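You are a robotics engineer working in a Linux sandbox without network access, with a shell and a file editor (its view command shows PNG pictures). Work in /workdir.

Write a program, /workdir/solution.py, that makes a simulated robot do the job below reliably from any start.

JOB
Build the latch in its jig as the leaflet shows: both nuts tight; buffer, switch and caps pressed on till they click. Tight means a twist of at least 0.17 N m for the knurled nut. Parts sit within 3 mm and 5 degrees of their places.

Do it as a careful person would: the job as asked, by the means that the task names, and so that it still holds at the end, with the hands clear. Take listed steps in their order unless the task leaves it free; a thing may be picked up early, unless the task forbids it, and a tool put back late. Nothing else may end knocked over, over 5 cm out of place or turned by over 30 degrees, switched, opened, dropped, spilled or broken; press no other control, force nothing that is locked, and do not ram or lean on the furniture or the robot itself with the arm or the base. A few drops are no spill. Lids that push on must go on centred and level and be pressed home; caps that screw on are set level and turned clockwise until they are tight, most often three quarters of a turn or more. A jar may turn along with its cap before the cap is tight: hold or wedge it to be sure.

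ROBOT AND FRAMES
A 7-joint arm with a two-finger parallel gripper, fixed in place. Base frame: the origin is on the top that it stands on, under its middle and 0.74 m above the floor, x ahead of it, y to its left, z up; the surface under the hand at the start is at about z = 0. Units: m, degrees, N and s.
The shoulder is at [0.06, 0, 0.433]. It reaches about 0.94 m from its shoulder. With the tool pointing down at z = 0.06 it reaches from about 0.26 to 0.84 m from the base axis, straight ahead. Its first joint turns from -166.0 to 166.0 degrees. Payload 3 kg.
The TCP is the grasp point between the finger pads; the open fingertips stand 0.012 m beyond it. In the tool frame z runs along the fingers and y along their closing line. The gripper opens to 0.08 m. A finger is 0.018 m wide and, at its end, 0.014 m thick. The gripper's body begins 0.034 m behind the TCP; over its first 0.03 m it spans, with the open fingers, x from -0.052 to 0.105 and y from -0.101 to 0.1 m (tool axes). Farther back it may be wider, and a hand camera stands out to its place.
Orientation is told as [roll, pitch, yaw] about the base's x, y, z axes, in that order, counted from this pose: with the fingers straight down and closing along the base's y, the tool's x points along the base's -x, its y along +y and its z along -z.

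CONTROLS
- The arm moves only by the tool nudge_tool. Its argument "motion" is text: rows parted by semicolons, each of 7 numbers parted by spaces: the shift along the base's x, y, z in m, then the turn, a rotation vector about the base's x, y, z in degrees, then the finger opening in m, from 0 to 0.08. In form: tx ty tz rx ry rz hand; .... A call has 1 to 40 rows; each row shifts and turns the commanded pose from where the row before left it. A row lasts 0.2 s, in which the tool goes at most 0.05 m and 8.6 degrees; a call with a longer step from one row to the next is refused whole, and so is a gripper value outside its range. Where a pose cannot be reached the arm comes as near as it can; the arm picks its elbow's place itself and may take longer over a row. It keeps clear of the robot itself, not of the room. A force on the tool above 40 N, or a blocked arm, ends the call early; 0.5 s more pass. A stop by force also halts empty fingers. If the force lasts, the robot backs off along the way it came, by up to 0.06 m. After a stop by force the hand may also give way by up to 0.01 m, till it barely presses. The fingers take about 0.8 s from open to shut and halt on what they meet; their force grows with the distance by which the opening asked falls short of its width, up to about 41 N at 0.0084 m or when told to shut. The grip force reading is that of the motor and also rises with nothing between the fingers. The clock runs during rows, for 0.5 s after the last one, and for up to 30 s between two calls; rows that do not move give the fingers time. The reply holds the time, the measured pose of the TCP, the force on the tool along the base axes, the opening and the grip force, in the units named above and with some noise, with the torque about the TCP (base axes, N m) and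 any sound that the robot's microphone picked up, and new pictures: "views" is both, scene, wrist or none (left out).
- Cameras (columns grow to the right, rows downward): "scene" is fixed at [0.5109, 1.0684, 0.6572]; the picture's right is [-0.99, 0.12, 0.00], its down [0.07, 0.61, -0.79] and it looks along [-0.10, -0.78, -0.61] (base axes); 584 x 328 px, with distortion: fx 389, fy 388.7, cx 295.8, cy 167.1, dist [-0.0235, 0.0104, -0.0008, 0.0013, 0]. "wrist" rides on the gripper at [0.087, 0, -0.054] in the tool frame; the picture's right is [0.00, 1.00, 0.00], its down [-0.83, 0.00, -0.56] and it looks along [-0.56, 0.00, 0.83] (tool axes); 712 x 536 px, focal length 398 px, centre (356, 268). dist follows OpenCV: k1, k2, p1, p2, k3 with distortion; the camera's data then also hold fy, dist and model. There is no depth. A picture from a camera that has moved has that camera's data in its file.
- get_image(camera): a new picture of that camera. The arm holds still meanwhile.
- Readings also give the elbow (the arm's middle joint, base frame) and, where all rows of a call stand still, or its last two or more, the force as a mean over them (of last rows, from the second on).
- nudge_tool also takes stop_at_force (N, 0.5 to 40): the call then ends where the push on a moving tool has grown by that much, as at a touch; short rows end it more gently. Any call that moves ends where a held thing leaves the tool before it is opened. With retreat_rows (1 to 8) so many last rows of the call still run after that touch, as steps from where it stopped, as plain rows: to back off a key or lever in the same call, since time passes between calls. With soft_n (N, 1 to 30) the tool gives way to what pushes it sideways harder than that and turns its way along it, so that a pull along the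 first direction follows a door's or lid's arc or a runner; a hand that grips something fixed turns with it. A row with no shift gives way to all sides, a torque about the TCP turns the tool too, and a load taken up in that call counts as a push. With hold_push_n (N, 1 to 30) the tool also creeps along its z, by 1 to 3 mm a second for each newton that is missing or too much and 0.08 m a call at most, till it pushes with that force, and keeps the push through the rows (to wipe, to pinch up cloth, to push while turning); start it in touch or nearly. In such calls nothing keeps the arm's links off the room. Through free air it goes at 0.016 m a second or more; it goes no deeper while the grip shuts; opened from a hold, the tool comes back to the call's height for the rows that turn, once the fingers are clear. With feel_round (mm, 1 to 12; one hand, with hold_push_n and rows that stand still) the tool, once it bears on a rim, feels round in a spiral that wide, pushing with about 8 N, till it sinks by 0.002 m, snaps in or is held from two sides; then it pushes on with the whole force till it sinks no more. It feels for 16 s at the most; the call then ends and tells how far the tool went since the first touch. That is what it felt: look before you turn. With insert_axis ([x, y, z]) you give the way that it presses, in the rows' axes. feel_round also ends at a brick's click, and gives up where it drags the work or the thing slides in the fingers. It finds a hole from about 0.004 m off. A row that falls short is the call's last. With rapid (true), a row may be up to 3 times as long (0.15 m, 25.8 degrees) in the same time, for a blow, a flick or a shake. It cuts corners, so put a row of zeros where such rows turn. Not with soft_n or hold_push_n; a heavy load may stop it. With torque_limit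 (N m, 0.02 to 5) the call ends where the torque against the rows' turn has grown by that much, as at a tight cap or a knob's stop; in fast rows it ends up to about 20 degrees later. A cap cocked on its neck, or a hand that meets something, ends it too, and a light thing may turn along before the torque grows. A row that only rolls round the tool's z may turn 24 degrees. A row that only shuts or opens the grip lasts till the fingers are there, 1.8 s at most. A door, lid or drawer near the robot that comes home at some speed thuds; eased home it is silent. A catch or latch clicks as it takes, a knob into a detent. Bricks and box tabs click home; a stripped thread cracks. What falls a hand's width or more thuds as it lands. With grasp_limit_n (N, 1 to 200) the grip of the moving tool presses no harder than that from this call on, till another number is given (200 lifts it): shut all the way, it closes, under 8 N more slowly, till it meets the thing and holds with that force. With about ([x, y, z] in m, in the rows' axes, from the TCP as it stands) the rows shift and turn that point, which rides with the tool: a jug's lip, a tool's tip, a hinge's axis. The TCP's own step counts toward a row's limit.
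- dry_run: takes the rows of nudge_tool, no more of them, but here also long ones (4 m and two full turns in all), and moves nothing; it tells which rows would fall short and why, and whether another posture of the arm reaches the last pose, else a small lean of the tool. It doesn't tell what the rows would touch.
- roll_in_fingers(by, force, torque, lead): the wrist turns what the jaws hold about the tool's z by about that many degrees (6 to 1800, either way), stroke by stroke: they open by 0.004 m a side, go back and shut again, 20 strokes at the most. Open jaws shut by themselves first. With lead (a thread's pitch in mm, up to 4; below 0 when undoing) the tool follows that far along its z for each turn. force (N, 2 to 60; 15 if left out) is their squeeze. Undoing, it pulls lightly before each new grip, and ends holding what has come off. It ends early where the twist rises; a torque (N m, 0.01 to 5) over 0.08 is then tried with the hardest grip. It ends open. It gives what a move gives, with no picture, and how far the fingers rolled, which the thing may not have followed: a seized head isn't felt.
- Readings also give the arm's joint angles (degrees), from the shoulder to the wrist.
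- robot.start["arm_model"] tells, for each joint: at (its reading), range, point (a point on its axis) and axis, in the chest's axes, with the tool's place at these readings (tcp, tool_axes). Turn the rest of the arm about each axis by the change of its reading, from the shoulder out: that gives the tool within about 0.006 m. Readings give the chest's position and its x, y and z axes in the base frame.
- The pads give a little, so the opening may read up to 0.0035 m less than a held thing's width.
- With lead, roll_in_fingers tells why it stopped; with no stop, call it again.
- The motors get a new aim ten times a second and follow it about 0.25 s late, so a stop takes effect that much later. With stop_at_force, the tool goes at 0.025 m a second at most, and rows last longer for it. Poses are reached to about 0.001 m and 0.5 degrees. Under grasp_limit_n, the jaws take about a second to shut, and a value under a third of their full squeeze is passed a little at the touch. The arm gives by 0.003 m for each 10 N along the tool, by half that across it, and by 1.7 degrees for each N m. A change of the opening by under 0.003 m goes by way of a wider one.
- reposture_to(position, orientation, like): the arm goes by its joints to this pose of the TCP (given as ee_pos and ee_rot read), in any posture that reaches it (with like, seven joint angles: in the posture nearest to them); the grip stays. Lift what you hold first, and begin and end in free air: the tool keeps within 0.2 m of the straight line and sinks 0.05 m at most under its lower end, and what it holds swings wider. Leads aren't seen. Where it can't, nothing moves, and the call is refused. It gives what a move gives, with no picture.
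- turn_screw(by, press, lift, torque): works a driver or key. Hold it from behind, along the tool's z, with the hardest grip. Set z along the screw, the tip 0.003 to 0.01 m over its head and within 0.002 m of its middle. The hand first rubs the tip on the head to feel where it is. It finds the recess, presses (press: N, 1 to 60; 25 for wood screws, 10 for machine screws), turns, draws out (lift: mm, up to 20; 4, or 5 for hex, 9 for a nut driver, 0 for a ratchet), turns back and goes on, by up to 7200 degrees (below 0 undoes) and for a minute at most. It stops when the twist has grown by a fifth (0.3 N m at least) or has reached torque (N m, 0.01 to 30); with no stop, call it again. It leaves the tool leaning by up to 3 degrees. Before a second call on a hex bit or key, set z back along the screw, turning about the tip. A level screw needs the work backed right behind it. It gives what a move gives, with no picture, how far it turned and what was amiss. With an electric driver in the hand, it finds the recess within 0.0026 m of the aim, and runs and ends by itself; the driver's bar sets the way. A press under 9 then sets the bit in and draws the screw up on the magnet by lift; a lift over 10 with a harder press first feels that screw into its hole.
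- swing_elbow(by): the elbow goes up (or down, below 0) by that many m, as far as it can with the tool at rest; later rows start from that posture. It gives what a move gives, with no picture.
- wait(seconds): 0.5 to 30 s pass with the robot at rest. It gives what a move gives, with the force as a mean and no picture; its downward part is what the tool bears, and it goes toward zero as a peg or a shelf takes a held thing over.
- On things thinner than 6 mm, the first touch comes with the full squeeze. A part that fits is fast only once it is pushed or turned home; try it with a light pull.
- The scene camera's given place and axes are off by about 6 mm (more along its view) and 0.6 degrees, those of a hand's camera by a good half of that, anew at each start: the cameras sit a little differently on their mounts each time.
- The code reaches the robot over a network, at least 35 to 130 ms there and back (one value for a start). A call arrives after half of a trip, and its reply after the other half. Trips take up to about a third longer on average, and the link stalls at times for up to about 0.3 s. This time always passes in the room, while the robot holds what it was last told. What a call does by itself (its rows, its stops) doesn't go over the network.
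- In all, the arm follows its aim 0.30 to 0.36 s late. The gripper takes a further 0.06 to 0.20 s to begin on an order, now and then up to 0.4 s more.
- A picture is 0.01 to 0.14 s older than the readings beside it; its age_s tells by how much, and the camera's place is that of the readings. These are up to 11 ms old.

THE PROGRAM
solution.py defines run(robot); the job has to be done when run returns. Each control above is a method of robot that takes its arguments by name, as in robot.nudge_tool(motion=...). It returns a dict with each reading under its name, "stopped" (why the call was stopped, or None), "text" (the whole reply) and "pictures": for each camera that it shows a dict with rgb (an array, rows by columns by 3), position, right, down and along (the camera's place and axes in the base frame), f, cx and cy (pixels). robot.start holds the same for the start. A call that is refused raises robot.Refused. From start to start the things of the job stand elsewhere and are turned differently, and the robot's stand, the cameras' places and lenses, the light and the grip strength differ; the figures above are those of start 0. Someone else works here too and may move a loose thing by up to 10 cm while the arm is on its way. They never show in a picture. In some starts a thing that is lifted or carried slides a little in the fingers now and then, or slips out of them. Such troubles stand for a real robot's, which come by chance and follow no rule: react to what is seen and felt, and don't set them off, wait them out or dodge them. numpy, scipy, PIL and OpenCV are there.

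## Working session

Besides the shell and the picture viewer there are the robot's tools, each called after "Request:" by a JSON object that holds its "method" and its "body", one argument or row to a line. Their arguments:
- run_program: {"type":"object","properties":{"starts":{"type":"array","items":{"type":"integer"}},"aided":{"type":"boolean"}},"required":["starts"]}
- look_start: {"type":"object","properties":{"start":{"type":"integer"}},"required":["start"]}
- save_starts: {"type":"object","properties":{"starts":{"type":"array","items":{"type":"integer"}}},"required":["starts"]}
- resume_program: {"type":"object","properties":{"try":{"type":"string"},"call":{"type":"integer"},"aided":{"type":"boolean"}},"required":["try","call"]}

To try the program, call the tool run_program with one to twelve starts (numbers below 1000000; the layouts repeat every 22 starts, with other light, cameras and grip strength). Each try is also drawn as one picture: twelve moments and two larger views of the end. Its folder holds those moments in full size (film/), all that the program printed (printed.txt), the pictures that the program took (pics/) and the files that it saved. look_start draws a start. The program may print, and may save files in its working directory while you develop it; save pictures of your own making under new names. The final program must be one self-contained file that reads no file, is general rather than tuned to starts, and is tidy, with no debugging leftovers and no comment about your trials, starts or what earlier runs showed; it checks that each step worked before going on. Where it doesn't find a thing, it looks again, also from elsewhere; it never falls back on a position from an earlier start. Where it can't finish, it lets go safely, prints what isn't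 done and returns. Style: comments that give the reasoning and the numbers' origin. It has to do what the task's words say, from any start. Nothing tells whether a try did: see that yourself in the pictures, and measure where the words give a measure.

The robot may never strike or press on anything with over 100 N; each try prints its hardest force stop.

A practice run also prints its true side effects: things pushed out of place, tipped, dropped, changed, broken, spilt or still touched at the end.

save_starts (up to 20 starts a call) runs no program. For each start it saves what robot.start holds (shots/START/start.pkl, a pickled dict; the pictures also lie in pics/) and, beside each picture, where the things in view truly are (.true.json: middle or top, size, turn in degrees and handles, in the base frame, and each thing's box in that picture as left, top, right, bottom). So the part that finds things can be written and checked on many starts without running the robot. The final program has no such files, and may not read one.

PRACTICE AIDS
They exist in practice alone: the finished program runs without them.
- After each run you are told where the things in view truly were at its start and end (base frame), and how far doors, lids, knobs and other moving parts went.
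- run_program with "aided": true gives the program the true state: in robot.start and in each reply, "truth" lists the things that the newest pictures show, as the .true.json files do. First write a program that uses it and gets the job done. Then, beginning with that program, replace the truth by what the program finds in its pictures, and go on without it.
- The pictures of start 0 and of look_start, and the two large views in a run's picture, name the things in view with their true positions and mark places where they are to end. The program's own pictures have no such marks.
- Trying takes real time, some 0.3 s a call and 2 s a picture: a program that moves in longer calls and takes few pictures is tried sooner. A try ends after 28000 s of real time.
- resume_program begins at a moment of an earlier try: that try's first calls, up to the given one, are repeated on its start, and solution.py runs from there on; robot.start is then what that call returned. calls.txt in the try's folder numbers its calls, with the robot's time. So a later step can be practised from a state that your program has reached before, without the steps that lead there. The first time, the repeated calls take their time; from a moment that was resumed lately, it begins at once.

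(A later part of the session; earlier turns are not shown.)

```bash
cd /workdir; cat src/f_stray.py src/g_arm.py src/h_room.py
```

```text
# ---------------------------------------------------------------------------------------------
# Finding a part that has fallen, and may lie anyhow: on its side, upside down, or against something
# ---------------------------------------------------------------------------------------------

class Clues:
    """The edges in a view that may belong to a stray part: those next to its colour that none of
    the known shapes accounts for, sorted by direction."""
    DIRECTIONS = 6
    UNKNOWN = 0.2       # what a hidden or accounted-for pixel counts; a good edge counts about 0.7

    def __init__(self, view, colour, known):
        self.view, self.maps = view, {}
        taken = np.zeros_like(view.blind)
        for shape, at in known:
            pixels = view.project(apply(at, shape.points))
            taken[tuple(np.rint(pixels[view.inside(pixels)]).astype(int).T[::-1])] = 1
        self.taken = (spread(taken, 3) | view.blind) > 0
        tensor = view.gradients()
        total = tensor[..., 0] + tensor[..., 2] + 1e-3
        steepness = np.sqrt(total)
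        self.strength = (np.maximum(steepness - Fit.STEEP / 2, 0) / (steepness + Fit.STEEP)
                         * spread(view.colours[colour].astype(np.uint8), 2) * ~self.taken)
        along = [heading(180 * i / self.DIRECTIONS) for i in range(self.DIRECTIONS)]
        self.edges = [(self.strength * (tensor @ (x * x, x * y, y * y) / total) ** 2).astype(np.float32) for x, y, _ in along]

    def density(self, spots, radius):
        """How much there is of them within about this radius of each spot; -1 out of sight."""
        view = self.view
        blur = 0.6 * radius * view.scale(spots.mean((0, 1)))
        weights = [cv2.GaussianBlur(image.astype(np.float32), (0, 0), blur) for image in (self.strength, ~self.taken)]
        pixels = view.project(spots)
        strength, free = (view.sample(image, pixels) for image in weights)
        return np.where(view.inside(pixels) & (free > 0.15), strength / (free + 0.3), -1)

    def scores(self, shape, at, poses, slack):
        """How well a shape's edges meet them, give or take `slack` mm, at each of many poses near this one."""
        view = self.view
        reach = max(1, round(slack * view.scale(apply(at, shape.middle))))
        if reach not in self.maps:
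            maps = [np.maximum(cv2.blur(spread(edges, reach), (reach | 1,) * 2), self.UNKNOWN * self.taken) for edges in self.edges]
            self.maps[reach] = np.pad(maps, ((0, 0), (1, 1), (1, 1)), constant_values=self.UNKNOWN)
        k, _ = shape.seen_edges(apply(inv(at), view.eye))
        k = k[::math.ceil(len(k) / (50 if slack > 1.5 else 120))]
        along = view.directions(shape, at, k)
        sort = np.rint(np.arctan2(along[:, 1], along[:, 0]) / np.pi * self.DIRECTIONS).astype(int) % self.DIRECTIONS
        pixels = view.project(shape.points[k] @ poses[:, :3, :3].transpose(0, 2, 1) + poses[:, None, :3, 3])
        columns, rows = np.moveaxis(np.clip(pixels + 1.5, 0, view.size + 1).astype(int), -1, 0)
        return self.maps[reach][sort, rows, columns].mean(1)


def attitudes(kind):
    """Turns about 20 degrees apart that cover all the ways a part may lie. The plates are too wide to overturn."""
    for lean in range(0, 41 if kind.dark is not None else 91 if kind.reversible else 181, 18):
        for towards in np.linspace(0, 360, max(1, round(18 * math.sin(math.radians(lean)))), endpoint=False):
            for yaw in np.arange(0, max(kind.period, 1), 20):
                yield screw(turn=lean * heading(towards)) @ pose(yaw=yaw) @ pose(*-kind.shape.middle)


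def likely_spots(clues, shape, near, reach):
    """Places, the likeliest first, at which all the views that show them have unexplained edges."""
    step = max(3.0, shape.size / 6)
    x, z = np.arange(-reach, reach, step), np.arange(4.0, 75, step)
    spots = np.stack(np.meshgrid(near[0] + x, near[1] + x, z), -1).reshape(len(x), -1, 3)
    densities = np.array([clue.density(spots, shape.size) for clue in clues]).reshape(len(clues), -1)
    seen, spots = densities >= 0, spots.reshape(-1, 3)
    worth = (np.sqrt(np.maximum(densities, 0)).sum(0) / np.maximum(seen.sum(0), 2)
             * np.where(seen, densities, 1).min(0) ** 0.25)
    while worth.max() > 0.02:
        spot = spots[np.argmax(worth)]
        yield spot
        worth[np.linalg.norm((spots - spot) * (1, 1, 0.4), axis=1) < shape.size] = 0


def search_spot(clues, kind, spot):
    """Poses of a part round a spot that suit the clues: tried on a grid, then refined by ever smaller random steps."""
    shape, slack, chance = kind.shape, kind.shape.size / 6, np.random.default_rng(0)

    def best_of(at, poses):
        poses[:, 2, 3] -= np.minimum((poses[:, 2, :3] @ shape.hull.T).min(1) + poses[:, 2, 3], 0)      # not into the bench
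        scores = sum(clue.scores(shape, at, poses, slack) for clue in clues)
        return scores.max(), poses[np.argmax(scores)]

    grid = np.array([pose(*spot + np.multiply(cell, (1.3, 1.3, 2)) * slack) for cell in itertools.product(range(-2, 3), repeat=3)])
    found = [best_of(pose(*spot) @ turn, grid @ turn) for turn in attitudes(kind)]
    for keep in (40, 20, 10, 6):
        found.sort(key=lambda entry: -entry[0])
        moves = np.tile(np.eye(4), (400, 1, 1))
        moves[1:, :3, :3] = Rotation.from_rotvec(chance.normal(0, 0.8 * slack / shape.size, (399, 3))).as_matrix()
        moves[1:, :3, 3] = chance.normal(0, 0.6 * slack, (399, 3))
        slack = max(0.55 * slack, 0.5)
        frames = [(pose(*apply(at, shape.middle)), at) for _, at in found[:keep]]
        found = [best_of(at, frame @ moves @ inv(frame) @ at) for frame, at in frames]
    return [at for _, at in found]


def verify(views, kind, at, screens):
    """Fits a part to several views, and scores it by its edges and its colour."""
    shape = kind.shape
    at = Fit(views, shape, at, (2, 2, 2, 6, 6, 6), reaches=(4, 3, 2, 2, 1.5), screens=screens).at
    at = Fit(views, shape, at, (1, 1, 1, 3, 3, 3), reaches=(1.5, 1.5), screens=screens).at
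    scores = []
    for view in views:
        k, _ = view.edges_of(shape, at, screens)
        if len(k) > 0.4 * len(shape.seen_edges(apply(inv(at), view.eye))[0]):
            pixels = view.project(apply(at, shape.points[k]))
            offsets, steepness = view.edge_offsets(pixels, view.directions(shape, at, k)[:, ::-1] * (1, -1), 2)
            colour = share_of(view, Thing(kind, at), view.colours[kind.colour])[0]
            scores.append(np.mean(steepness / (steepness + Fit.STEEP / 2) * np.exp(-0.5 * offsets ** 2)) * min(1, 0.4 + colour))
    return Thing(kind, at, sum(scores) / max(len(scores), 2), 2.0)
# ---------------------------------------------------------------------------------------------
# The arm
# ---------------------------------------------------------------------------------------------

SHOULDER = np.array([60.0, 0.0, 433.0])


class Trouble(Exception):
    """A step did not go as planned."""


def stance_of(tool):
    """A tool pose as the arm has it: reach and bearing from the shoulder, height, spin of the last
    joint, and the tilt about the radial and the tangential axis. A straight line between two
    stances goes round the base and never winds the last joint past its stops."""
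    x, y = tool[:2, 3] - SHOULDER[:2]
    bearing = math.degrees(math.atan2(y, x))
    upright = pose(yaw=-bearing) @ tool @ DOWN
    spin = wrap(yaw_of(upright) - 45) + 45
    return np.array([math.hypot(x, y), bearing, tool[2, 3], spin, *turn_between(pose(yaw=spin), upright)[:2]])


def tool_at(stance):
    reach, bearing, height, spin, *tilt = stance
    x, y, _ = SHOULDER + reach * heading(bearing)
    return pose(x, y, height, bearing) @ screw(turn=(*tilt, 0)) @ pose(yaw=spin) @ DOWN


def within_reach(tool):
    """Whether the arm gets there with its elbow up. The wrist's centre lies 207 mm behind the TCP
    and 88 mm towards the base; the last joint turns from -209 to 119 degrees; and near the base
    the sixth joint's stop makes the fingers point inward."""
    reach, bearing, _, spin, _, inward = stance_of(tool)
    across = unit(np.cross(tool[:3, 2], heading(bearing + 90)))
    wrist = tool[:3, 3] - 207 * tool[:3, 2] - 88 * across
    return 235 < np.linalg.norm(wrist - SHOULDER) < 714 and -106 < spin < 196 and inward > (260 - reach) / 5


def line(start, end, step=36.0, turn=7.5):
    """Poses from start (left out) to end, at most a row's length apart."""
    a, b = stance_of(start), stance_of(end)
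    d = np.abs(b - a)
    length = np.linalg.norm([d[0], math.radians(d[1]) * max(a[0], b[0]), d[2]])
    angle = math.hypot(b[1] + b[3] - a[1] - a[3], math.hypot(d[4], d[5]) + math.radians(d[1]) * np.abs([a[4:], b[4:]]).max())
    n = max(1, math.ceil(max(length / step, angle / turn)))
    return [tool_at(a + (b - a) * (i + 1) / n) for i in range(n)]


def nearest_on(path, tool):
    """The pose on a path, between its rows too, that is nearest to this one."""
    def gap(other):
        return np.square((other - tool) * (100, 100, 100, 1)).sum()

    i = min(range(len(path)), key=lambda i: gap(path[i]))
    return min([path[i]] + [p for other in path[max(i - 1, 0):i + 2] for p in line(path[i], other, 0.5, 0.25)], key=gap)


class Arm:
    """Moves the robot in absolute poses. Rows add to the pose last commanded, not to the one
    reached, so that pose (aim) is kept track of here. The arm comes to rest on whole millimetres;
    aims are rounded likewise, since one halfway between would send it to either side."""

    def __init__(self, robot):
        self.robot, self.reply = robot, robot.start
        self.aim, self.opening = self.tool, WIDEST
        self.clicked = False        # set when the microphone hears something snap home
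        # The camera's place on the hand as the robot gives it, and what has to be added to that.
        self.given_mount = inv(self.tool) @ camera_pose(robot.start["pictures"]["wrist"])
        self.mount_error = np.eye(4)

    @property
    def tool(self):
        T = np.eye(4)
        T[:3, :3] = Rotation.from_euler("xyz", self.reply["ee_rot"], degrees=True).as_matrix()
        return pose(*np.array(self.reply["ee_pos"]) * 1000 - ORIGIN) @ T @ DOWN

    @property
    def width(self):
        return self.reply["grip_width"] * 1000

    @property
    def twist(self):
        """The torque against a clockwise turn of the hand."""
        return self.reply["wrist_torque"][2]

    def steady_twist(self):
        self.call("wait", seconds=0.5)
        return self.twist

    def motion(self, path):
        rows = []
        for before, after in zip([self.aim] + path, path):
            numbers = [*(after - before)[:3, 3] / 1000, *turn_between(before, after), self.opening / 1000]
            rows.append(" ".join(f"{n:.6f}" for n in numbers))
        return "; ".join(rows)

    def call(self, control, **arguments):
        """Returns why the robot stopped early, or None."""
        try:
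            self.reply = getattr(self.robot, control)(**arguments)
        except self.robot.Refused as refusal:
            raise Trouble(f"the robot refused a move: {refusal}") from refusal
        heard = " ".join(row for row in self.reply["text"].splitlines() if row.startswith("heard"))
        self.clicked |= "snap" in heard or "click" in heard
        log_call(self, control, heard)
        return self.reply["stopped"]

    def follow(self, path, opening=None, look=False, **options):
        """Runs through these poses. Returns why the arm stopped early, or None."""
        self.opening = self.opening if opening is None else float(np.clip(opening, 0, WIDEST))
        # Two still rows let the arm, which lags by a third of a second, come to rest for the picture.
        path = [shifted(tool, *(np.rint(tool[:2, 3]) - tool[:2, 3])) for tool in path + [path[-1]] * (2 if look else 0)]
        for i in range(0, len(path), 40):
            part, views = path[i:i + 40], "wrist" if look and i + 40 >= len(path) else "none"
            stopped = self.call("nudge_tool", motion=self.motion(part), views=views, **options)
            if stopped:
                # The commanded pose now is the measured one, or lies on the rows' line next to it.
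                self.aim = self.tool if "measured" in stopped else nearest_on([self.aim] + part, self.tool)
                break
            self.aim = part[-1]
        self.aim = shifted(self.aim, *np.rint((self.tool - self.aim)[:3, 3]))
        if np.linalg.norm(turn_between(self.aim, self.tool)) > 1.5:
            log('   resync', turn_between(self.aim, self.tool))
            self.aim[:3, :3] = self.tool[:3, :3]
        if stopped and "left the tool" in stopped:
            raise Trouble("a part slipped out of the fingers")
        return stopped

    def set_fingers(self, opening, look=False):
        return self.follow([self.aim], opening, look)

    def roll(self, by, step=22.0, **options):
        """Turns the hand about its own axis, clockwise from above."""
        turns = np.linspace(0, by, math.ceil(abs(by) / step) + 1)[1:]
        return self.follow([self.aim @ pose(yaw=turn) for turn in turns] or [self.aim], **options)

    def rise(self, by, step=10.0, look=False):
        return self.follow(line(self.aim, shifted(self.aim, z=by), step), look=look)

    def lower(self, goal, step, force, back=(0, 0, 1)):
        """Lines up with a pose, in the direction `back` from it, and goes straight to it, unless it
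        meets this force first. The stop comes a third of a second late, so each millimetre of step
        adds about 5 N to the touch."""
        goal = shifted(goal, *(self.aim - self.tool)[:3, 3])
        over = shifted(goal, *np.multiply(back, (self.aim - goal)[:3, 3] @ back - 1))
        return self.follow(line(self.aim, over, step, 2) + line(over, goal, step), stop_at_force=force)

    def raise_elbow(self):
        """Over many moves the elbow drifts to one side, where it would come near the room."""
        _, forward, aside, *_ = self.reply["joint angles"]
        if abs(aside) > 35 and forward > 15:
            self.call("swing_elbow", by=0.3)
            self.aim = shifted(self.aim, *np.rint((self.tool - self.aim)[:3, 3]))

    def unwind(self):
        """Changes, at the same pose, to the posture in which the whole arm lies in one upright plane."""
        _, bearing, _, spin, *_ = stance_of(self.tool)
        log('unwind', self.reply['joint angles'])
        self.call("reposture_to", position=list(self.reply["ee_pos"]), orientation=list(self.reply["ee_rot"]),
                  like=[bearing, 0, 0, 130, 0, 50, -spin])
        self.aim = self.tool
        log('unwound', self.reply['joint angles'])

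    def can_follow(self, path):
        path = path[::-math.ceil(len(path) / 40)][::-1]
        try:
            return "fall short" not in self.robot.dry_run(motion=self.motion(path))["text"]
        except self.robot.Refused:
            return False

    def view(self):
        picture = (self.reply.get("pictures") or {}).get("wrist")
        if picture is None:
            picture = self.robot.get_image(camera="wrist")["pictures"]["wrist"]
        given = camera_pose(picture)
        return View(picture, given @ self.mount_error, given @ inv(self.given_mount), self.width)
# ---------------------------------------------------------------------------------------------
# What is where, and how to get past it
# ---------------------------------------------------------------------------------------------

# The robot stands on a plate that overhangs the bench (measured with the wrist camera).
STAND = np.array([(-200.0, -131.0, 69.0), (147.0, 216.0, 102.0)])
TRUNK = np.array([(*p, z) for p in arc(*SHOULDER[:2], 94, 0, 355, 60) for z in range(100, 440, 12)])
# The part of the bench that is searched, in the jig's frame: about what the arm can reach of it.
FIELD = np.array([(-470.0, -330.0), (530.0, 290.0)])
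LIFT = 30.0         # takes a part over the others on the bench


def patch(corner, side_a, side_b, step):
    """Points all over a parallelogram."""
    a, b = (np.linspace(0, 1, int(np.linalg.norm(side) / step) + 2)[:, None] * side for side in (side_a, side_b))
    return (corner + a[:, None] + b).reshape(-1, 3)


def keep_off(points, margin):
    return np.c_[points, np.full(len(points), margin)]


def clearance(tool, opening, cloud, held=None):
    """The room left between the hand, with what it holds, and the bench or a cloud of points (x, y,
    z, margin to keep from it); below 0 they are too near. Capped at 20 mm."""
    bodies = [(tool, hand_boxes(opening))]
    if held is not None:
        bodies.append((tool @ held.at, np.array([(held.kind.shape.low, held.kind.shape.high)])))
    cloud = cloud[np.abs(cloud[:, :3] - tool[:3, 3] + 90 * tool[:3, 2]).max(1) < 260]
    room = 20.0
    for at, boxes in bodies:
        local = apply(inv(at), cloud[:, :3])
        for i, (low, high) in enumerate(boxes):
            lowest = at[2, 3] + np.minimum(at[2, :3] * low, at[2, :3] * high).sum()
            room = min(room, lowest - (1.0 if i < 2 else 4.0))      # only the pads may come near the bench
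            near = cloud[:, 2] + cloud[:, 3] + room > lowest
            if near.any():
                beyond = np.maximum(low - local[near], local[near] - high)
                gap = np.linalg.norm(np.maximum(beyond, 0), axis=1) + np.minimum(beyond.max(1), 0)
                room = min(room, (gap - cloud[near, 3]).min())
    return room


class Room:
    def __init__(self):
        self.jig = self.leaflet = None
        self.loose, self.fitted = [], []
        low, (x, y, z) = STAND[0], np.diag(STAND[1] - STAND[0])
        self.fixed = [keep_off(np.vstack([patch(low + z, x, y, 9), patch(low + x, y, z, 7), patch(low, x, z, 7),
                                          patch(low + y, x, z, 7)]), 4), keep_off(TRUNK, 10)]

    def leaflet_corners(self):
        lean = math.radians(LEAFLET_LEAN)
        section = [(0, 0), (LEAFLET_HEIGHT * math.sin(lean), LEAFLET_HEIGHT * math.cos(lean)), (LEAFLET_DEPTH, 0)]
        return apply(self.leaflet, [(x * LEAFLET_WIDTH / 2, y, z) for x in (-1, 1) for y, z in section])

    def add_leaflet(self, at):
        """The leaflet, and the wall that may rise right behind its prop."""
        self.leaflet = at
        foot, top, back, other_foot = self.leaflet_corners()[:4]
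        width = other_foot - foot
        card = np.vstack([patch(foot, width, top - foot, 10), patch(back, width, top - back, 20)])
        wall = patch(apply(self.jig, (-800, apply(inv(self.jig), back)[1], 0)), self.jig[:3, 0] * 1600, (0, 0, 700), 25)
        self.fixed += [keep_off(card, 10), keep_off(wall, 10)]

    def latch(self, but=None):
        """The shapes and poses of the jig and of what has been put together in it."""
        return [(thing.kind.shape, thing.at) for thing in self.fitted if thing is not but] + [(JIG, self.jig), (BOLTS, self.jig)]

    def over_jig(self, place, margin=0.0):
        return (np.abs(apply(inv(self.jig), place)[..., :2]) < JIG.high[:2] + margin).all(-1)

    def clear_height(self):
        """The level at which a part's foot passes over the latch as it stands."""
        return 12 + max(apply(at, shape.high)[2] for shape, at in self.latch())

    def lift_for(self, thing):
        """How far to lift a part: clear of the latch's pins, or over its neighbours but not into the stand."""
        low, high = thing.corners.min(0), thing.corners.max(0)
        if self.over_jig(thing.corners).any():
            return self.clear_height() - low[2]
        roofed = (low[:2] < STAND[1, :2] + 5).all() and (high[:2] > STAND[0, :2] - 5).all()
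        return min(LIFT, STAND[0, 2] - 6 - high[2]) if roofed else LIFT

    def cloud(self, close_to=None):
        """Everything to keep off. The latch and the thing about to be gripped are known precisely,
        the other loose things less so."""
        parts = list(self.fixed)
        if self.jig is not None:
            parts.append(keep_off(apply(self.jig, np.vstack([JIG.skin, BOLTS.skin])), 0.3))
        for thing in self.fitted + self.loose:
            margin = 0.3 if thing is close_to or thing in self.fitted else 2.0
            parts.append(keep_off(apply(thing.at, thing.kind.shape.skin), margin))
        return np.vstack(parts)

    def routes(self, start, goal, opening, held=None):
        """Free ways between two poses, the shortest first: straight, by a greater height, and, next
        to the robot's stand, outward from it before going up."""
        cloud = self.cloud()
        ends = [(end[:3, 3], clearance(end, opening, cloud, held)) for end in (start, goal)]

        def free(tool):
            # Near its ends the way may be as narrow as they are.
            needed = min([6] + [room - 0.5 + 0.05 * max(np.linalg.norm(tool[:3, 3] - place) - 50, 0) for place, room in ends])
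            return clearance(tool, opening, cloud, held) >= needed

        a, b = stance_of(start), stance_of(goal)
        for out in (0, 260, 330):
            if out and min(a[0], b[0]) >= out:
                continue
            for height in (0, 90, 120, 170, 230, 320):
                if 0 < height <= min(a[2], b[2]):
                    continue
                outside = [np.r_[max(s[0], out), s[1:]] for s in (a, b)]
                raised = [np.r_[s[:2], max(s[2], height), s[3:]] for s in outside]
                corners = [tool_at(s) for s in (a, outside[0], raised[0], raised[1], outside[1], b)]
                legs = [pair for pair in zip(corners, corners[1:]) if not np.allclose(*pair, atol=1e-3)]
                if all(free(tool) for leg in legs for tool in line(*leg, 14, 6)):
                    # A still row at each corner keeps the lagging arm from cutting it.
                    yield [tool for leg in legs for tool in line(*leg) + [leg[1]]][:-1] or [goal]

    def hide_surroundings(self, view):
        """Blinds a view to all that is neither bench nor jig, and to the label's lettering."""
        view.mask(corners_of(STAND))
        view.mask(TRUNK[::7])
        view.mask(apply(self.jig, [(x, y, DECK) for x, y in rectangle(*LABEL)]))
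        if self.leaflet is not None:
            view.mask(self.leaflet_corners())
        rows, columns = np.mgrid[:view.size[1]:4, :view.size[0]:4]
        spots = apply(inv(self.jig), view.on_level(np.dstack([columns, rows]), 10))[..., :2]
        beyond = ((spots < FIELD[0]) | (spots > FIELD[1])).any(2)
        view.blind |= cv2.resize(beyond.astype(np.uint8), tuple(view.size), interpolation=cv2.INTER_NEAREST)

    def hide_from(self, view):
        """Blinds a view to all that is not open bench."""
        self.hide_surroundings(view)
        view.mask(apply(self.jig, corners_of(np.array([JIG.low - (2, 2, 0), (*JIG.high[:2] + 2, DECK + 2)]))))
        for shape, at in self.latch() + [(thing.kind.shape, thing.at) for thing in self.loose if not thing.stands]:
            view.mask(apply(at, shape.hull))
```

```bash
cd /workdir; cat src/i_look.py src/k_build.py
```

```text
# ---------------------------------------------------------------------------------------------
# Getting to know the bench
# ---------------------------------------------------------------------------------------------

OVERHEAD = 300.0        # with the TCP this high the fingers pass over the leaflet


class Scout:
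    """Moves the hand about the room and keeps what it sees there up to date."""

    def __init__(self, robot):
        self.robot, self.arm, self.room = robot, Arm(robot), Room()
        self.held = None            # the thing in the fingers, with its pose in the tool frame
        self.bench_colour = None

    def travel(self, goal, opening=None, look=True, then=()):
        """Goes to a pose through free air, if there is a way and the arm can go on from there
        through the poses `then`. Returns whether it did."""
        arm = self.arm
        if not self.held:
            arm.raise_elbow()
        span = arm.width if self.held else max(arm.width, opening or 0)
        for path in itertools.islice(self.room.routes(arm.aim, goal, span, self.held), 3):
            if arm.can_follow(path + list(then)):
                stopped = arm.follow(path + [goal] * (0 if look else 2), opening, look)
                if not stopped and np.linalg.norm((arm.tool - goal)[:3, 3]) > 2.5:
                    stopped = arm.follow(line(arm.aim, goal) + [goal], look=look)
                if stopped:
                    raise Trouble(f"the arm was stopped on its way: {stopped}")
                return True
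        return False

    def straighten(self):
        """Moves past the shoulder can leave the first and third joints turned against each other, with
        the first near its stop. That is undone high over the jig, where the hand has room to swing."""
        if abs(self.arm.reply["joint angles"][2]) > 70:
            if self.travel(tool_at((420, stance_of(self.room.jig @ DOWN)[1], OVERHEAD + 50, 0, 0, 0)), look=False):
                self.arm.unwind()

    def look(self):
        view = self.arm.view()
        self.bench_colour = view.sort_colours(self.bench_colour)
        return view

    def note(self, view):
        """Brings the list of loose things up to date from a view."""
        room = self.room
        room.hide_from(view)
        if self.held:
            view.mask(apply(view.tool, self.held.corners))
        taken = [thing.kind for thing in room.fitted + [self.held] if thing]
        for thing in list(room.loose):
            bare, in_sight = share_of(view, thing, view.colours["bench"])
            if bare > 0.6 and in_sight > 0.6:
                room.loose.remove(thing)
        for thing in find_things(view, [kind for kind in KINDS if taken.count(kind) < kind.count]):
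            rivals = [other for other in room.loose if thing.overlaps(other)]
            if all(other.stands and (thing.trust > 0.9 * other.trust or
                                     thing.certain and other.kind is thing.kind and not thing.matches(other))
                   for other in rivals):
                room.loose = [other for other in room.loose if other not in rivals] + [thing]
        return view

    def known(self, kind):
        return [thing for thing in self.room.loose if thing.kind is kind and thing.certain]

    def survey(self):
        """Gets to know the jig, the leaflet and all the parts."""
        self.find_jig()
        views = self.calibrate(self.find_leaflet())
        for view in itertools.chain(views, self.sweep(views)):
            self.note(view)
            if all(len(self.known(kind)) >= kind.count for kind in KINDS):
                break

    def facing(self, spot, distance, yaw, pitch=0.0):
        """The tool pose that has this spot in the middle of the wrist picture."""
        tool = pose(yaw=yaw) @ screw(turn=(0, pitch, 0)) @ DOWN
        return shifted(tool, *(spot - apply(tool @ self.arm.given_mount, (0, 0, distance))))

    def find_jig(self):
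        """First with the scene camera; if the label does not show there, from above with the wrist camera."""
        arm = self.arm
        picture = self.robot.start["pictures"]["scene"]
        arm.follow(line(arm.aim, shifted(arm.aim, z=max(0, OVERHEAD - arm.aim[2, 3]))), WIDEST)
        for bearing in (None, 30, -15, 75, -60):
            views = []
            if bearing is not None and self.travel(tool_at((340, bearing, OVERHEAD + 60, 0, 0, 0))):
                views.append(self.look())
                picture = self.robot.get_image(camera="scene")["pictures"]["scene"]
            views.append(View(picture, camera_pose(picture)))
            views[-1].sort_colours()
            for view in views:
                self.room.jig = find_jig(view)
                if self.room.jig is not None:
                    return
        raise Trouble("the jig was not found")

    def find_leaflet(self):
        """Looks from above the jig towards its back, which also gives a better place for the jig."""
        room = self.room
        for x, y, turn in ((0, 20, 90), (60, -40, 100), (-60, -40, 80), (0, -120, 60), (0, -120, 120), (0, -60, -90)):
            tool = room.jig @ pose(x, y, OVERHEAD, turn) @ DOWN
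            if within_reach(tool) and self.travel(tool):
                view = self.look()
                jig = find_jig(view)
                room.jig = room.jig if jig is None else jig
                leaflet = find_leaflet(view, room.jig)
                if leaflet is not None and jig is not None:
                    room.add_leaflet(leaflet)
                    return view
        raise Trouble("the leaflet and the jig were not found from above")

    def calibrate(self, high_view):
        """The camera is not quite where the robot says. Pictures of the jig from all sides and at
        several tilts give both the camera's true place on the hand and the jig's place."""
        room, views = self.room, [high_view]
        bearing = stance_of(room.jig @ DOWN)[1]
        stances = [(-70, -75, 0, 190), (10, -50, 0, 135), (70, -20, 25, 175), (-70, 30, -12, 180), (70, 75, 0, 160),
                   (-70, 120, 22, 170), (-10, 145, 0, 135), (70, 170, 0, 200)]
        if stance_of(self.arm.tool)[3] > 45:
            stances.reverse()
        for x, spin, pitch, distance in stances:
            for tilt in (pitch, 0):
                tool = self.facing(apply(room.jig, (x, -10, DECK)), distance, bearing + spin, tilt)
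                if within_reach(tool) and clearance(tool, WIDEST, room.cloud()) > 10 and self.travel(tool):
                    views.append(self.look())
                    break
        fit = Fit(views, JIG, room.jig, (10, 10, 0, 0, 0, 5), reaches=(20, 14, 9, 6, 4, 3, 2, 2),
                  mount_slack=(5, 5, 5, 0.6, 0.6, 0.6))
        if len(views) < 5 or fit.support < 0.5:
            raise Trouble("the camera could not be calibrated on the jig")
        room.jig, self.arm.mount_error = fit.at, self.arm.mount_error @ fit.mount
        return views

    def sights(self, tool, spots):
        """Which of these spots the wrist camera shows, from this pose, well enough to tell the parts
        apart: at a pixel a millimetre or more, not too aslant and clear of the picture's edge."""
        camera = tool @ self.arm.given_mount
        eye, local = camera[:3, 3], apply(inv(camera), spots)
        seen = (local[:, 2] < 390) & (np.abs(local[:, :2]) < local[:, 2:] * (0.80, 0.58)).all(1)
        seen &= unit(eye - spots)[:, 2] > 0.6
        card = np.array([[(-LEAFLET_WIDTH / 2, 30, 0), (LEAFLET_WIDTH / 2, LEAFLET_DEPTH, LEAFLET_HEIGHT)]])
        for at, boxes in ((tool, finger_boxes(WIDEST - 16) + [[-5], [5]]), (np.eye(4), STAND[None] + [[-4], [4]]),
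                          (self.room.leaflet, card), (self.room.jig, np.array([(JIG.low, JIG.high + (0, 0, 10))]))):
            seen[seen] = ~behind_boxes(apply(inv(at), spots[seen]), apply(inv(at), eye), boxes)
        return seen

    def look_round(self, spot):
        """Close views of a spot from three sides, or from as many as the room allows."""
        bearing, cloud, views = stance_of(pose(*spot) @ DOWN)[1], self.room.cloud(), []
        for side in (-65, 45, 155)[::1 if stance_of(self.arm.tool)[3] < 45 else -1]:
            for aside, distance, pitch in itertools.product((0, 25, -25, 45, -45), (190, 240), (12, 30, -5)):
                tool = self.facing(spot, distance, bearing + side + aside, pitch)
                if (within_reach(tool) and clearance(tool, WIDEST, cloud) > 10
                        and (self.room.over_jig(spot, 15) or self.sights(tool, spot[None])[0]) and self.travel(tool, WIDEST)):
                    views.append(self.look())
                    break
        return views

    def sweep(self, covered=(), near=None, height=200.0):
        """Yields views until the whole field has been seen, each from the pose that shows most of
        what is left; with `near`, the bench round that place comes first."""
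        room = self.room
        spots = apply(room.jig, patch(np.r_[FIELD[0], 10], *np.diag(np.r_[FIELD[1] - FIELD[0], 0])[:2], 30))
        spots = spots[np.linalg.norm(spots[:, :2] - SHOULDER[:2], axis=1) < 870]
        worth = np.ones(len(spots)) if near is None else 1 + 20 * (np.linalg.norm(spots - near, axis=1) < 130)
        for view in covered:
            worth = worth * ~self.sights(view.tool, spots)
        tools = [tool_at((reach, bearing, height, spin, 0, 0)) @ screw(turn=(0, pitch, 0))
                 for reach in (280, 400, 520, 640) for bearing in range(-50, 101, 15)
                 for spin in range(-90, 181, 45) for pitch in (0, 25)]
        tools = [tool for tool in tools if within_reach(tool)]
        seen = np.array([self.sights(tool, spots) for tool in tools])
        stances, cloud = np.array([stance_of(tool) for tool in tools]), room.cloud()
        while (seen @ worth).max() >= 2:
            effort = np.abs(stances - stance_of(self.arm.tool)) @ (0.2, 2, 0, 1, 1, 1)
            i = np.argmax(seen @ worth / (400 + effort))
            if clearance(tools[i], WIDEST, cloud) > 15 and self.travel(tools[i], WIDEST):
                worth = worth * ~seen[i]
                yield self.look()
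            seen[i] = False
# ---------------------------------------------------------------------------------------------
# Building the latch
# ---------------------------------------------------------------------------------------------

# Twists in N m. The job asks for 0.17, and the mean of three readings is good to about 0.015. With
# a weak grip the pads slip on the knurl a little over TIGHT_ENOUGH.
TIGHT, TIGHT_ENOUGH = 0.25, 0.21


class Step:
    def __init__(self, kind, place, level, pin_top, press=False):
        self.kind, self.place, self.press = kind, place, press
        self.level = level                  # of the part's foot, over the jig's deck
        self.entry = pin_top - level        # how far above its seat it meets what it goes onto


# The leaflet's steps. The levels add up the parts below: plate 3, flange 2, claw 9, sleeve 20, cover 3, lever 3.
STEPS = [Step(BACK, (0, 0), 0, 9),
         Step(SWITCH, np.mean(SWITCH_PINS, 0), 3, 11, press=True), Step(BUFFER, BUFFER_PIN, 3, 11, press=True),
         Step(BUSH, PIVOTS[0], 3, 34.3), Step(BUSH, PIVOTS[1], 3, 37.3),
         Step(FORK, PIVOTS[0], 5, 22.5), Step(CATCH, PIVOTS[1], 5, 22.5),
         *[Step(SPRING, p, 14, 22.5) for p in PIVOTS], *[Step(SLEEVE, p, 3, 37.3) for p in STUDS],
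         Step(COVER, (0, 0), 23, 37.3), *[Step(NUT, p, 26, 37.3) for p in STUDS],
         Step(RELEASE, PIVOTS[1], 26, 37.3),
         Step(CAP, PIVOTS[0], 26, 34.3, press=True), Step(CAP, PIVOTS[1], 29, 37.3, press=True)]
THREAD = 6.0        # a nut that is only set on its stud rests this far above its seat (by touch)


class Builder(Handler):
    done = 0        # how many of the steps

    def goal_of(self, step):
        fitted = self.room.fitted
        plate = fitted[0].at if fitted else shifted(self.room.jig, z=DECK)
        goal = plate @ pose(*step.place, step.level)
        if step.kind is RELEASE:
            pawl = next(thing for thing in fitted if thing.kind is CATCH)
            goal = pose(*goal[:3, 3], yaw_of(pawl.at))
        return goal

    def track_plate(self, view):
        """The back plate has 0.8 mm of play on its dowels and shifts as parts are pushed on."""
        if self.room.fitted:
            plate = self.room.fitted[0]
            screens = self.room.latch(but=plate) + [(self.held.kind.shape, view.tool @ self.held.at)]
            fit = Fit([view], BACK.shape, plate.at, (0.5, 0.5, 0, 0, 0, 0.5), reaches=(4, 3, 2, 2), screens=screens)
            log('  plate', (inv(self.room.jig) @ fit.at)[:2, 3], round(yaw_of(inv(self.room.jig) @ fit.at), 2), round(fit.support, 2), fit.count)
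            if fit.support > 0.5 and fit.count > 60:
                move = fit.at @ inv(plate.at)
                for thing in self.room.fitted:
                    thing.at = move @ thing.at

    def height_over(self, goal):
        return (self.arm.tool @ self.held.at - goal)[2, 3]

    def seat(self, step):
        """Lowers the held part onto its pins. Returns its goal, as last measured."""
        arm, grip, goal = self.arm, self.grasp.grip, self.goal_of(step)
        clear = self.room.clear_height() - goal[2, 3]
        for _, tool, early in self.deliveries(step.kind, self.held.at, grip, goal, self.room.cloud(), arm.tool)[:8]:
            if self.travel(shifted(tool, z=clear), then=[tool]):
                break
        else:
            raise Trouble(f"the {step.kind.name} cannot be brought to its place")
        turned, view = inv(goal) @ tool @ self.held.at, self.check_grip()
        if view is None:
            raise Trouble(f"the {step.kind.name} does not sit in the fingers as it should")
        self.track_plate(view)
        goal = self.goal_of(step)
        tool = goal @ turned @ inv(self.held.at)
        log('over', stance_of(tool), 'early', early, 'room', round(clearance(shifted(tool, z=early), grip.width, self.room.cloud()), 1), arm.reply['joint angles'])
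        arm.lower(shifted(tool, z=step.entry + 4), 3, TOUCH)
        arm.clicked = False
        arm.lower(shifted(tool, z=early or -3), 1, TOUCH)
        log('seat', 'err', (arm.tool - tool)[:3, 3], turn_between(tool, arm.tool), arm.reply['force'], 'height', round(self.height_over(goal), 1))
        checkpoint(self, 'seat ' + step.kind.name)
        allowed = 4 if step.press else THREAD + 2 if step.kind is NUT else early + 1.5
        if self.height_over(goal) > allowed:
            self.check_grip(self.room.latch())
        if self.height_over(goal) > allowed:
            arm.follow([arm.aim] * 3, hold_push_n=15 if step.press else 8, feel_round=3, insert_axis=[0, 0, -1])
            log('felt', 'err (tool axes)', (inv(tool) @ arm.tool)[:3, 3], 'height', round(self.height_over(goal), 1))
            if self.height_over(goal) > allowed + 2.5:
                raise Trouble(f"the {step.kind.name} did not go on")
        return goal

    def press(self, goal):
        arm = self.arm
        for force in (8, 12, 16, 22, 28):
            if arm.clicked:
                break
            arm.follow([arm.aim] * 6, hold_push_n=force)
            log('press', force, round(self.height_over(goal), 1), arm.reply['force'], arm.clicked)
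        if not arm.clicked:
            raise Trouble(f"the {self.held.kind.name} did not click")
        # The arm gives by 0.3 mm a newton; it would jump forward by that much when the fingers open.
        arm.rise(max(0.3 * arm.reply["force"][2] - 0.5, 0))

    def fit(self, step):
        self.fetch(step.kind, self.goal_of(step))
        goal = self.seat(step)
        if step.press:
            self.press(goal)
        at = self.arm.tool @ self.held.at
        thing = Thing(step.kind, pose(*at[:2, 3], goal[2, 3] + THREAD * (step.kind is NUT), yaw_of(at)))
        self.let_go(self.arm.width + 4, self.room.clear_height() - goal[2, 3] + 15, look=True)
        view = self.look()
        fit = Fit([view], step.kind.shape, thing.at, (1, 1, 0, 0, 0, 3 if step.kind.period else 0), reaches=(4, 3, 2, 2), screens=self.room.latch())
        log('placed', step.kind.name, (inv(goal) @ fit.at)[:2, 3], round(yaw_of(inv(goal) @ fit.at), 2), 'support', round(fit.support, 2), fit.count, 'colour', np.array(share_of(view, Thing(step.kind, fit.at), view.colours[step.kind.colour])), 'hand said', (inv(goal) @ thing.at)[:2, 3], self.arm.reply['time'])
        thing.at = fit.at
        self.room.fitted.append(thing)
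        checkpoint(self, step.kind.name)

    def free_spins(self, tool, opening):
        """The longest range through which the hand can turn at this pose."""
        place, cloud = stance_of(tool)[:3], self.room.cloud()
        tools = {spin: tool_at(np.r_[place, spin, 0, 0]) for spin in range(-90, 181, 10)}
        runs = itertools.groupby(tools, lambda spin: within_reach(tools[spin]) and clearance(tools[spin], opening, cloud) > 0)
        spins = max((list(run) for free, run in runs if free), key=len, default=[])
        if len(spins) < 6:
            raise Trouble("there is no room to turn the nut")
        return spins[0], spins[-1]

    def nut_height(self, goal, expected):
        """How far above its seat the nut between the open fingers stands."""
        view, heights = self.look(), np.arange(-2, THREAD + 3, 0.1)
        scores = view.edge_scores(NUT.shape, shifted(goal, z=expected), np.array([shifted(goal, z=z) for z in heights]))
        return heights[np.argmax(scores - 0.005 * np.abs(heights - expected))]

    def tighten(self, room):
        """Turns on in small steps with the full grip, by at most `room` degrees. Returns the greatest twist."""
        arm, greatest = self.arm, 0.0
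        arm.set_fingers(0)
        for _ in range(int(min(room, 120) / 2)):
            arm.roll(2)
            log('   twist', arm.reply['wrist_torque'], arm.reply['force'], round(stance_of(arm.tool)[3], 1), arm.reply['grasp_force'])
            if arm.twist > TIGHT_ENOUGH - 0.02:
                greatest = max(greatest, np.mean([arm.steady_twist() for _ in range(3)]))
                log('   greatest', greatest)
            if greatest > TIGHT:
                break
        return greatest

    def screw_down(self, step):
        """Runs the nut down in strokes with a light grip, whose pads slip before the thread can come
        to harm, measures its height after each, and tightens it once it has met the cover."""
        arm, grip, nut, goal = self.arm, NUT.grips[0], self.room.fitted[-1], self.goal_of(step)
        loose, light = grip.width + 4, grip.width - 4         # 4 mm short of the width is about half the full grip
        home, height = goal @ tool_on(grip, 0), (nut.at - goal)[2, 3]
        low, high = self.free_spins(home, loose)
        if not self.travel(tool_at(np.r_[stance_of(shifted(home, z=25))[:3], high, 0, 0]), loose, look=False):
            raise Trouble("the nut cannot be reached")
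        resists = False
        for _ in range(25):
            arm.lower(tool_at(np.r_[stance_of(shifted(home, z=height))[:3], stance_of(arm.aim)[3], 0, 0]), 3, TOUCH)
            arm.roll(stance_of(arm.aim)[3] - high, look=True)
            height = self.nut_height(goal, height)
            nut.at = shifted(goal, z=max(height, 0))
            log('stroke', 'height', round(height, 2), 'off', (arm.tool - home)[:3, 3], arm.reply['time'], arm.reply['joint angles'])
            checkpoint(self, 'stroke')
            arm.follow(line(arm.aim, shifted(arm.aim, z=home[2, 3] + max(height, 0) - arm.tool[2, 3]), 5))
            if resists and height < 0.8:
                if self.tighten(high - low) > TIGHT_ENOUGH:
                    self.let_go(loose, 25)
                    return
            else:
                arm.set_fingers(light)
                # The hand presses lightly until the thread has surely caught.
                arm.rise(-0.8 if height > THREAD - 1 else -0.3)
                resists = bool(arm.roll(stance_of(arm.aim)[3] - low, 22 if height > 1.6 else 8, torque_limit=0.08)) or height < 0.1
                log('  turned', resists, round(stance_of(arm.tool)[3]), arm.reply['force'], arm.reply['wrist_torque'], round(arm.width, 1), arm.reply['grasp_force'])
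            arm.set_fingers(loose)
        raise Trouble("the nut did not get tight")

    def recover(self, goal=None):
        """Gets the hand clear and empty after something has gone wrong."""
        arm, room = self.arm, self.room
        if self.held and arm.width < 0.5 * self.grasp.grip.width:
            self.held, self.doubt = None, arm.tool[:3, 3]
        if not self.held:
            arm.set_fingers(max(arm.opening, arm.width + 4))
        if room.jig is not None and room.over_jig(arm.tool[:3, 3]):
            arm.rise(max(0.0, room.clear_height() + 25 - arm.tool[2, 3]), 4)
        if self.held:
            self.set_aside(goal)

    def insist(self, action, step, attempts):
        for attempt in range(attempts):
            try:
                if attempt:
                    self.recover(self.goal_of(step))
                return action(step)
            except Trouble as trouble:
                log('TROUBLE', trouble, self.arm.tool[:3, 3], self.arm.width)
                checkpoint(self, 'trouble')
                if attempt == attempts - 1:
                    raise

    def build(self):
        for step in STEPS[self.done:]:
            self.insist(self.fit, step, 6)
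            if step.kind is NUT:
                self.insist(self.screw_down, step, 2)
            self.done += 1
```

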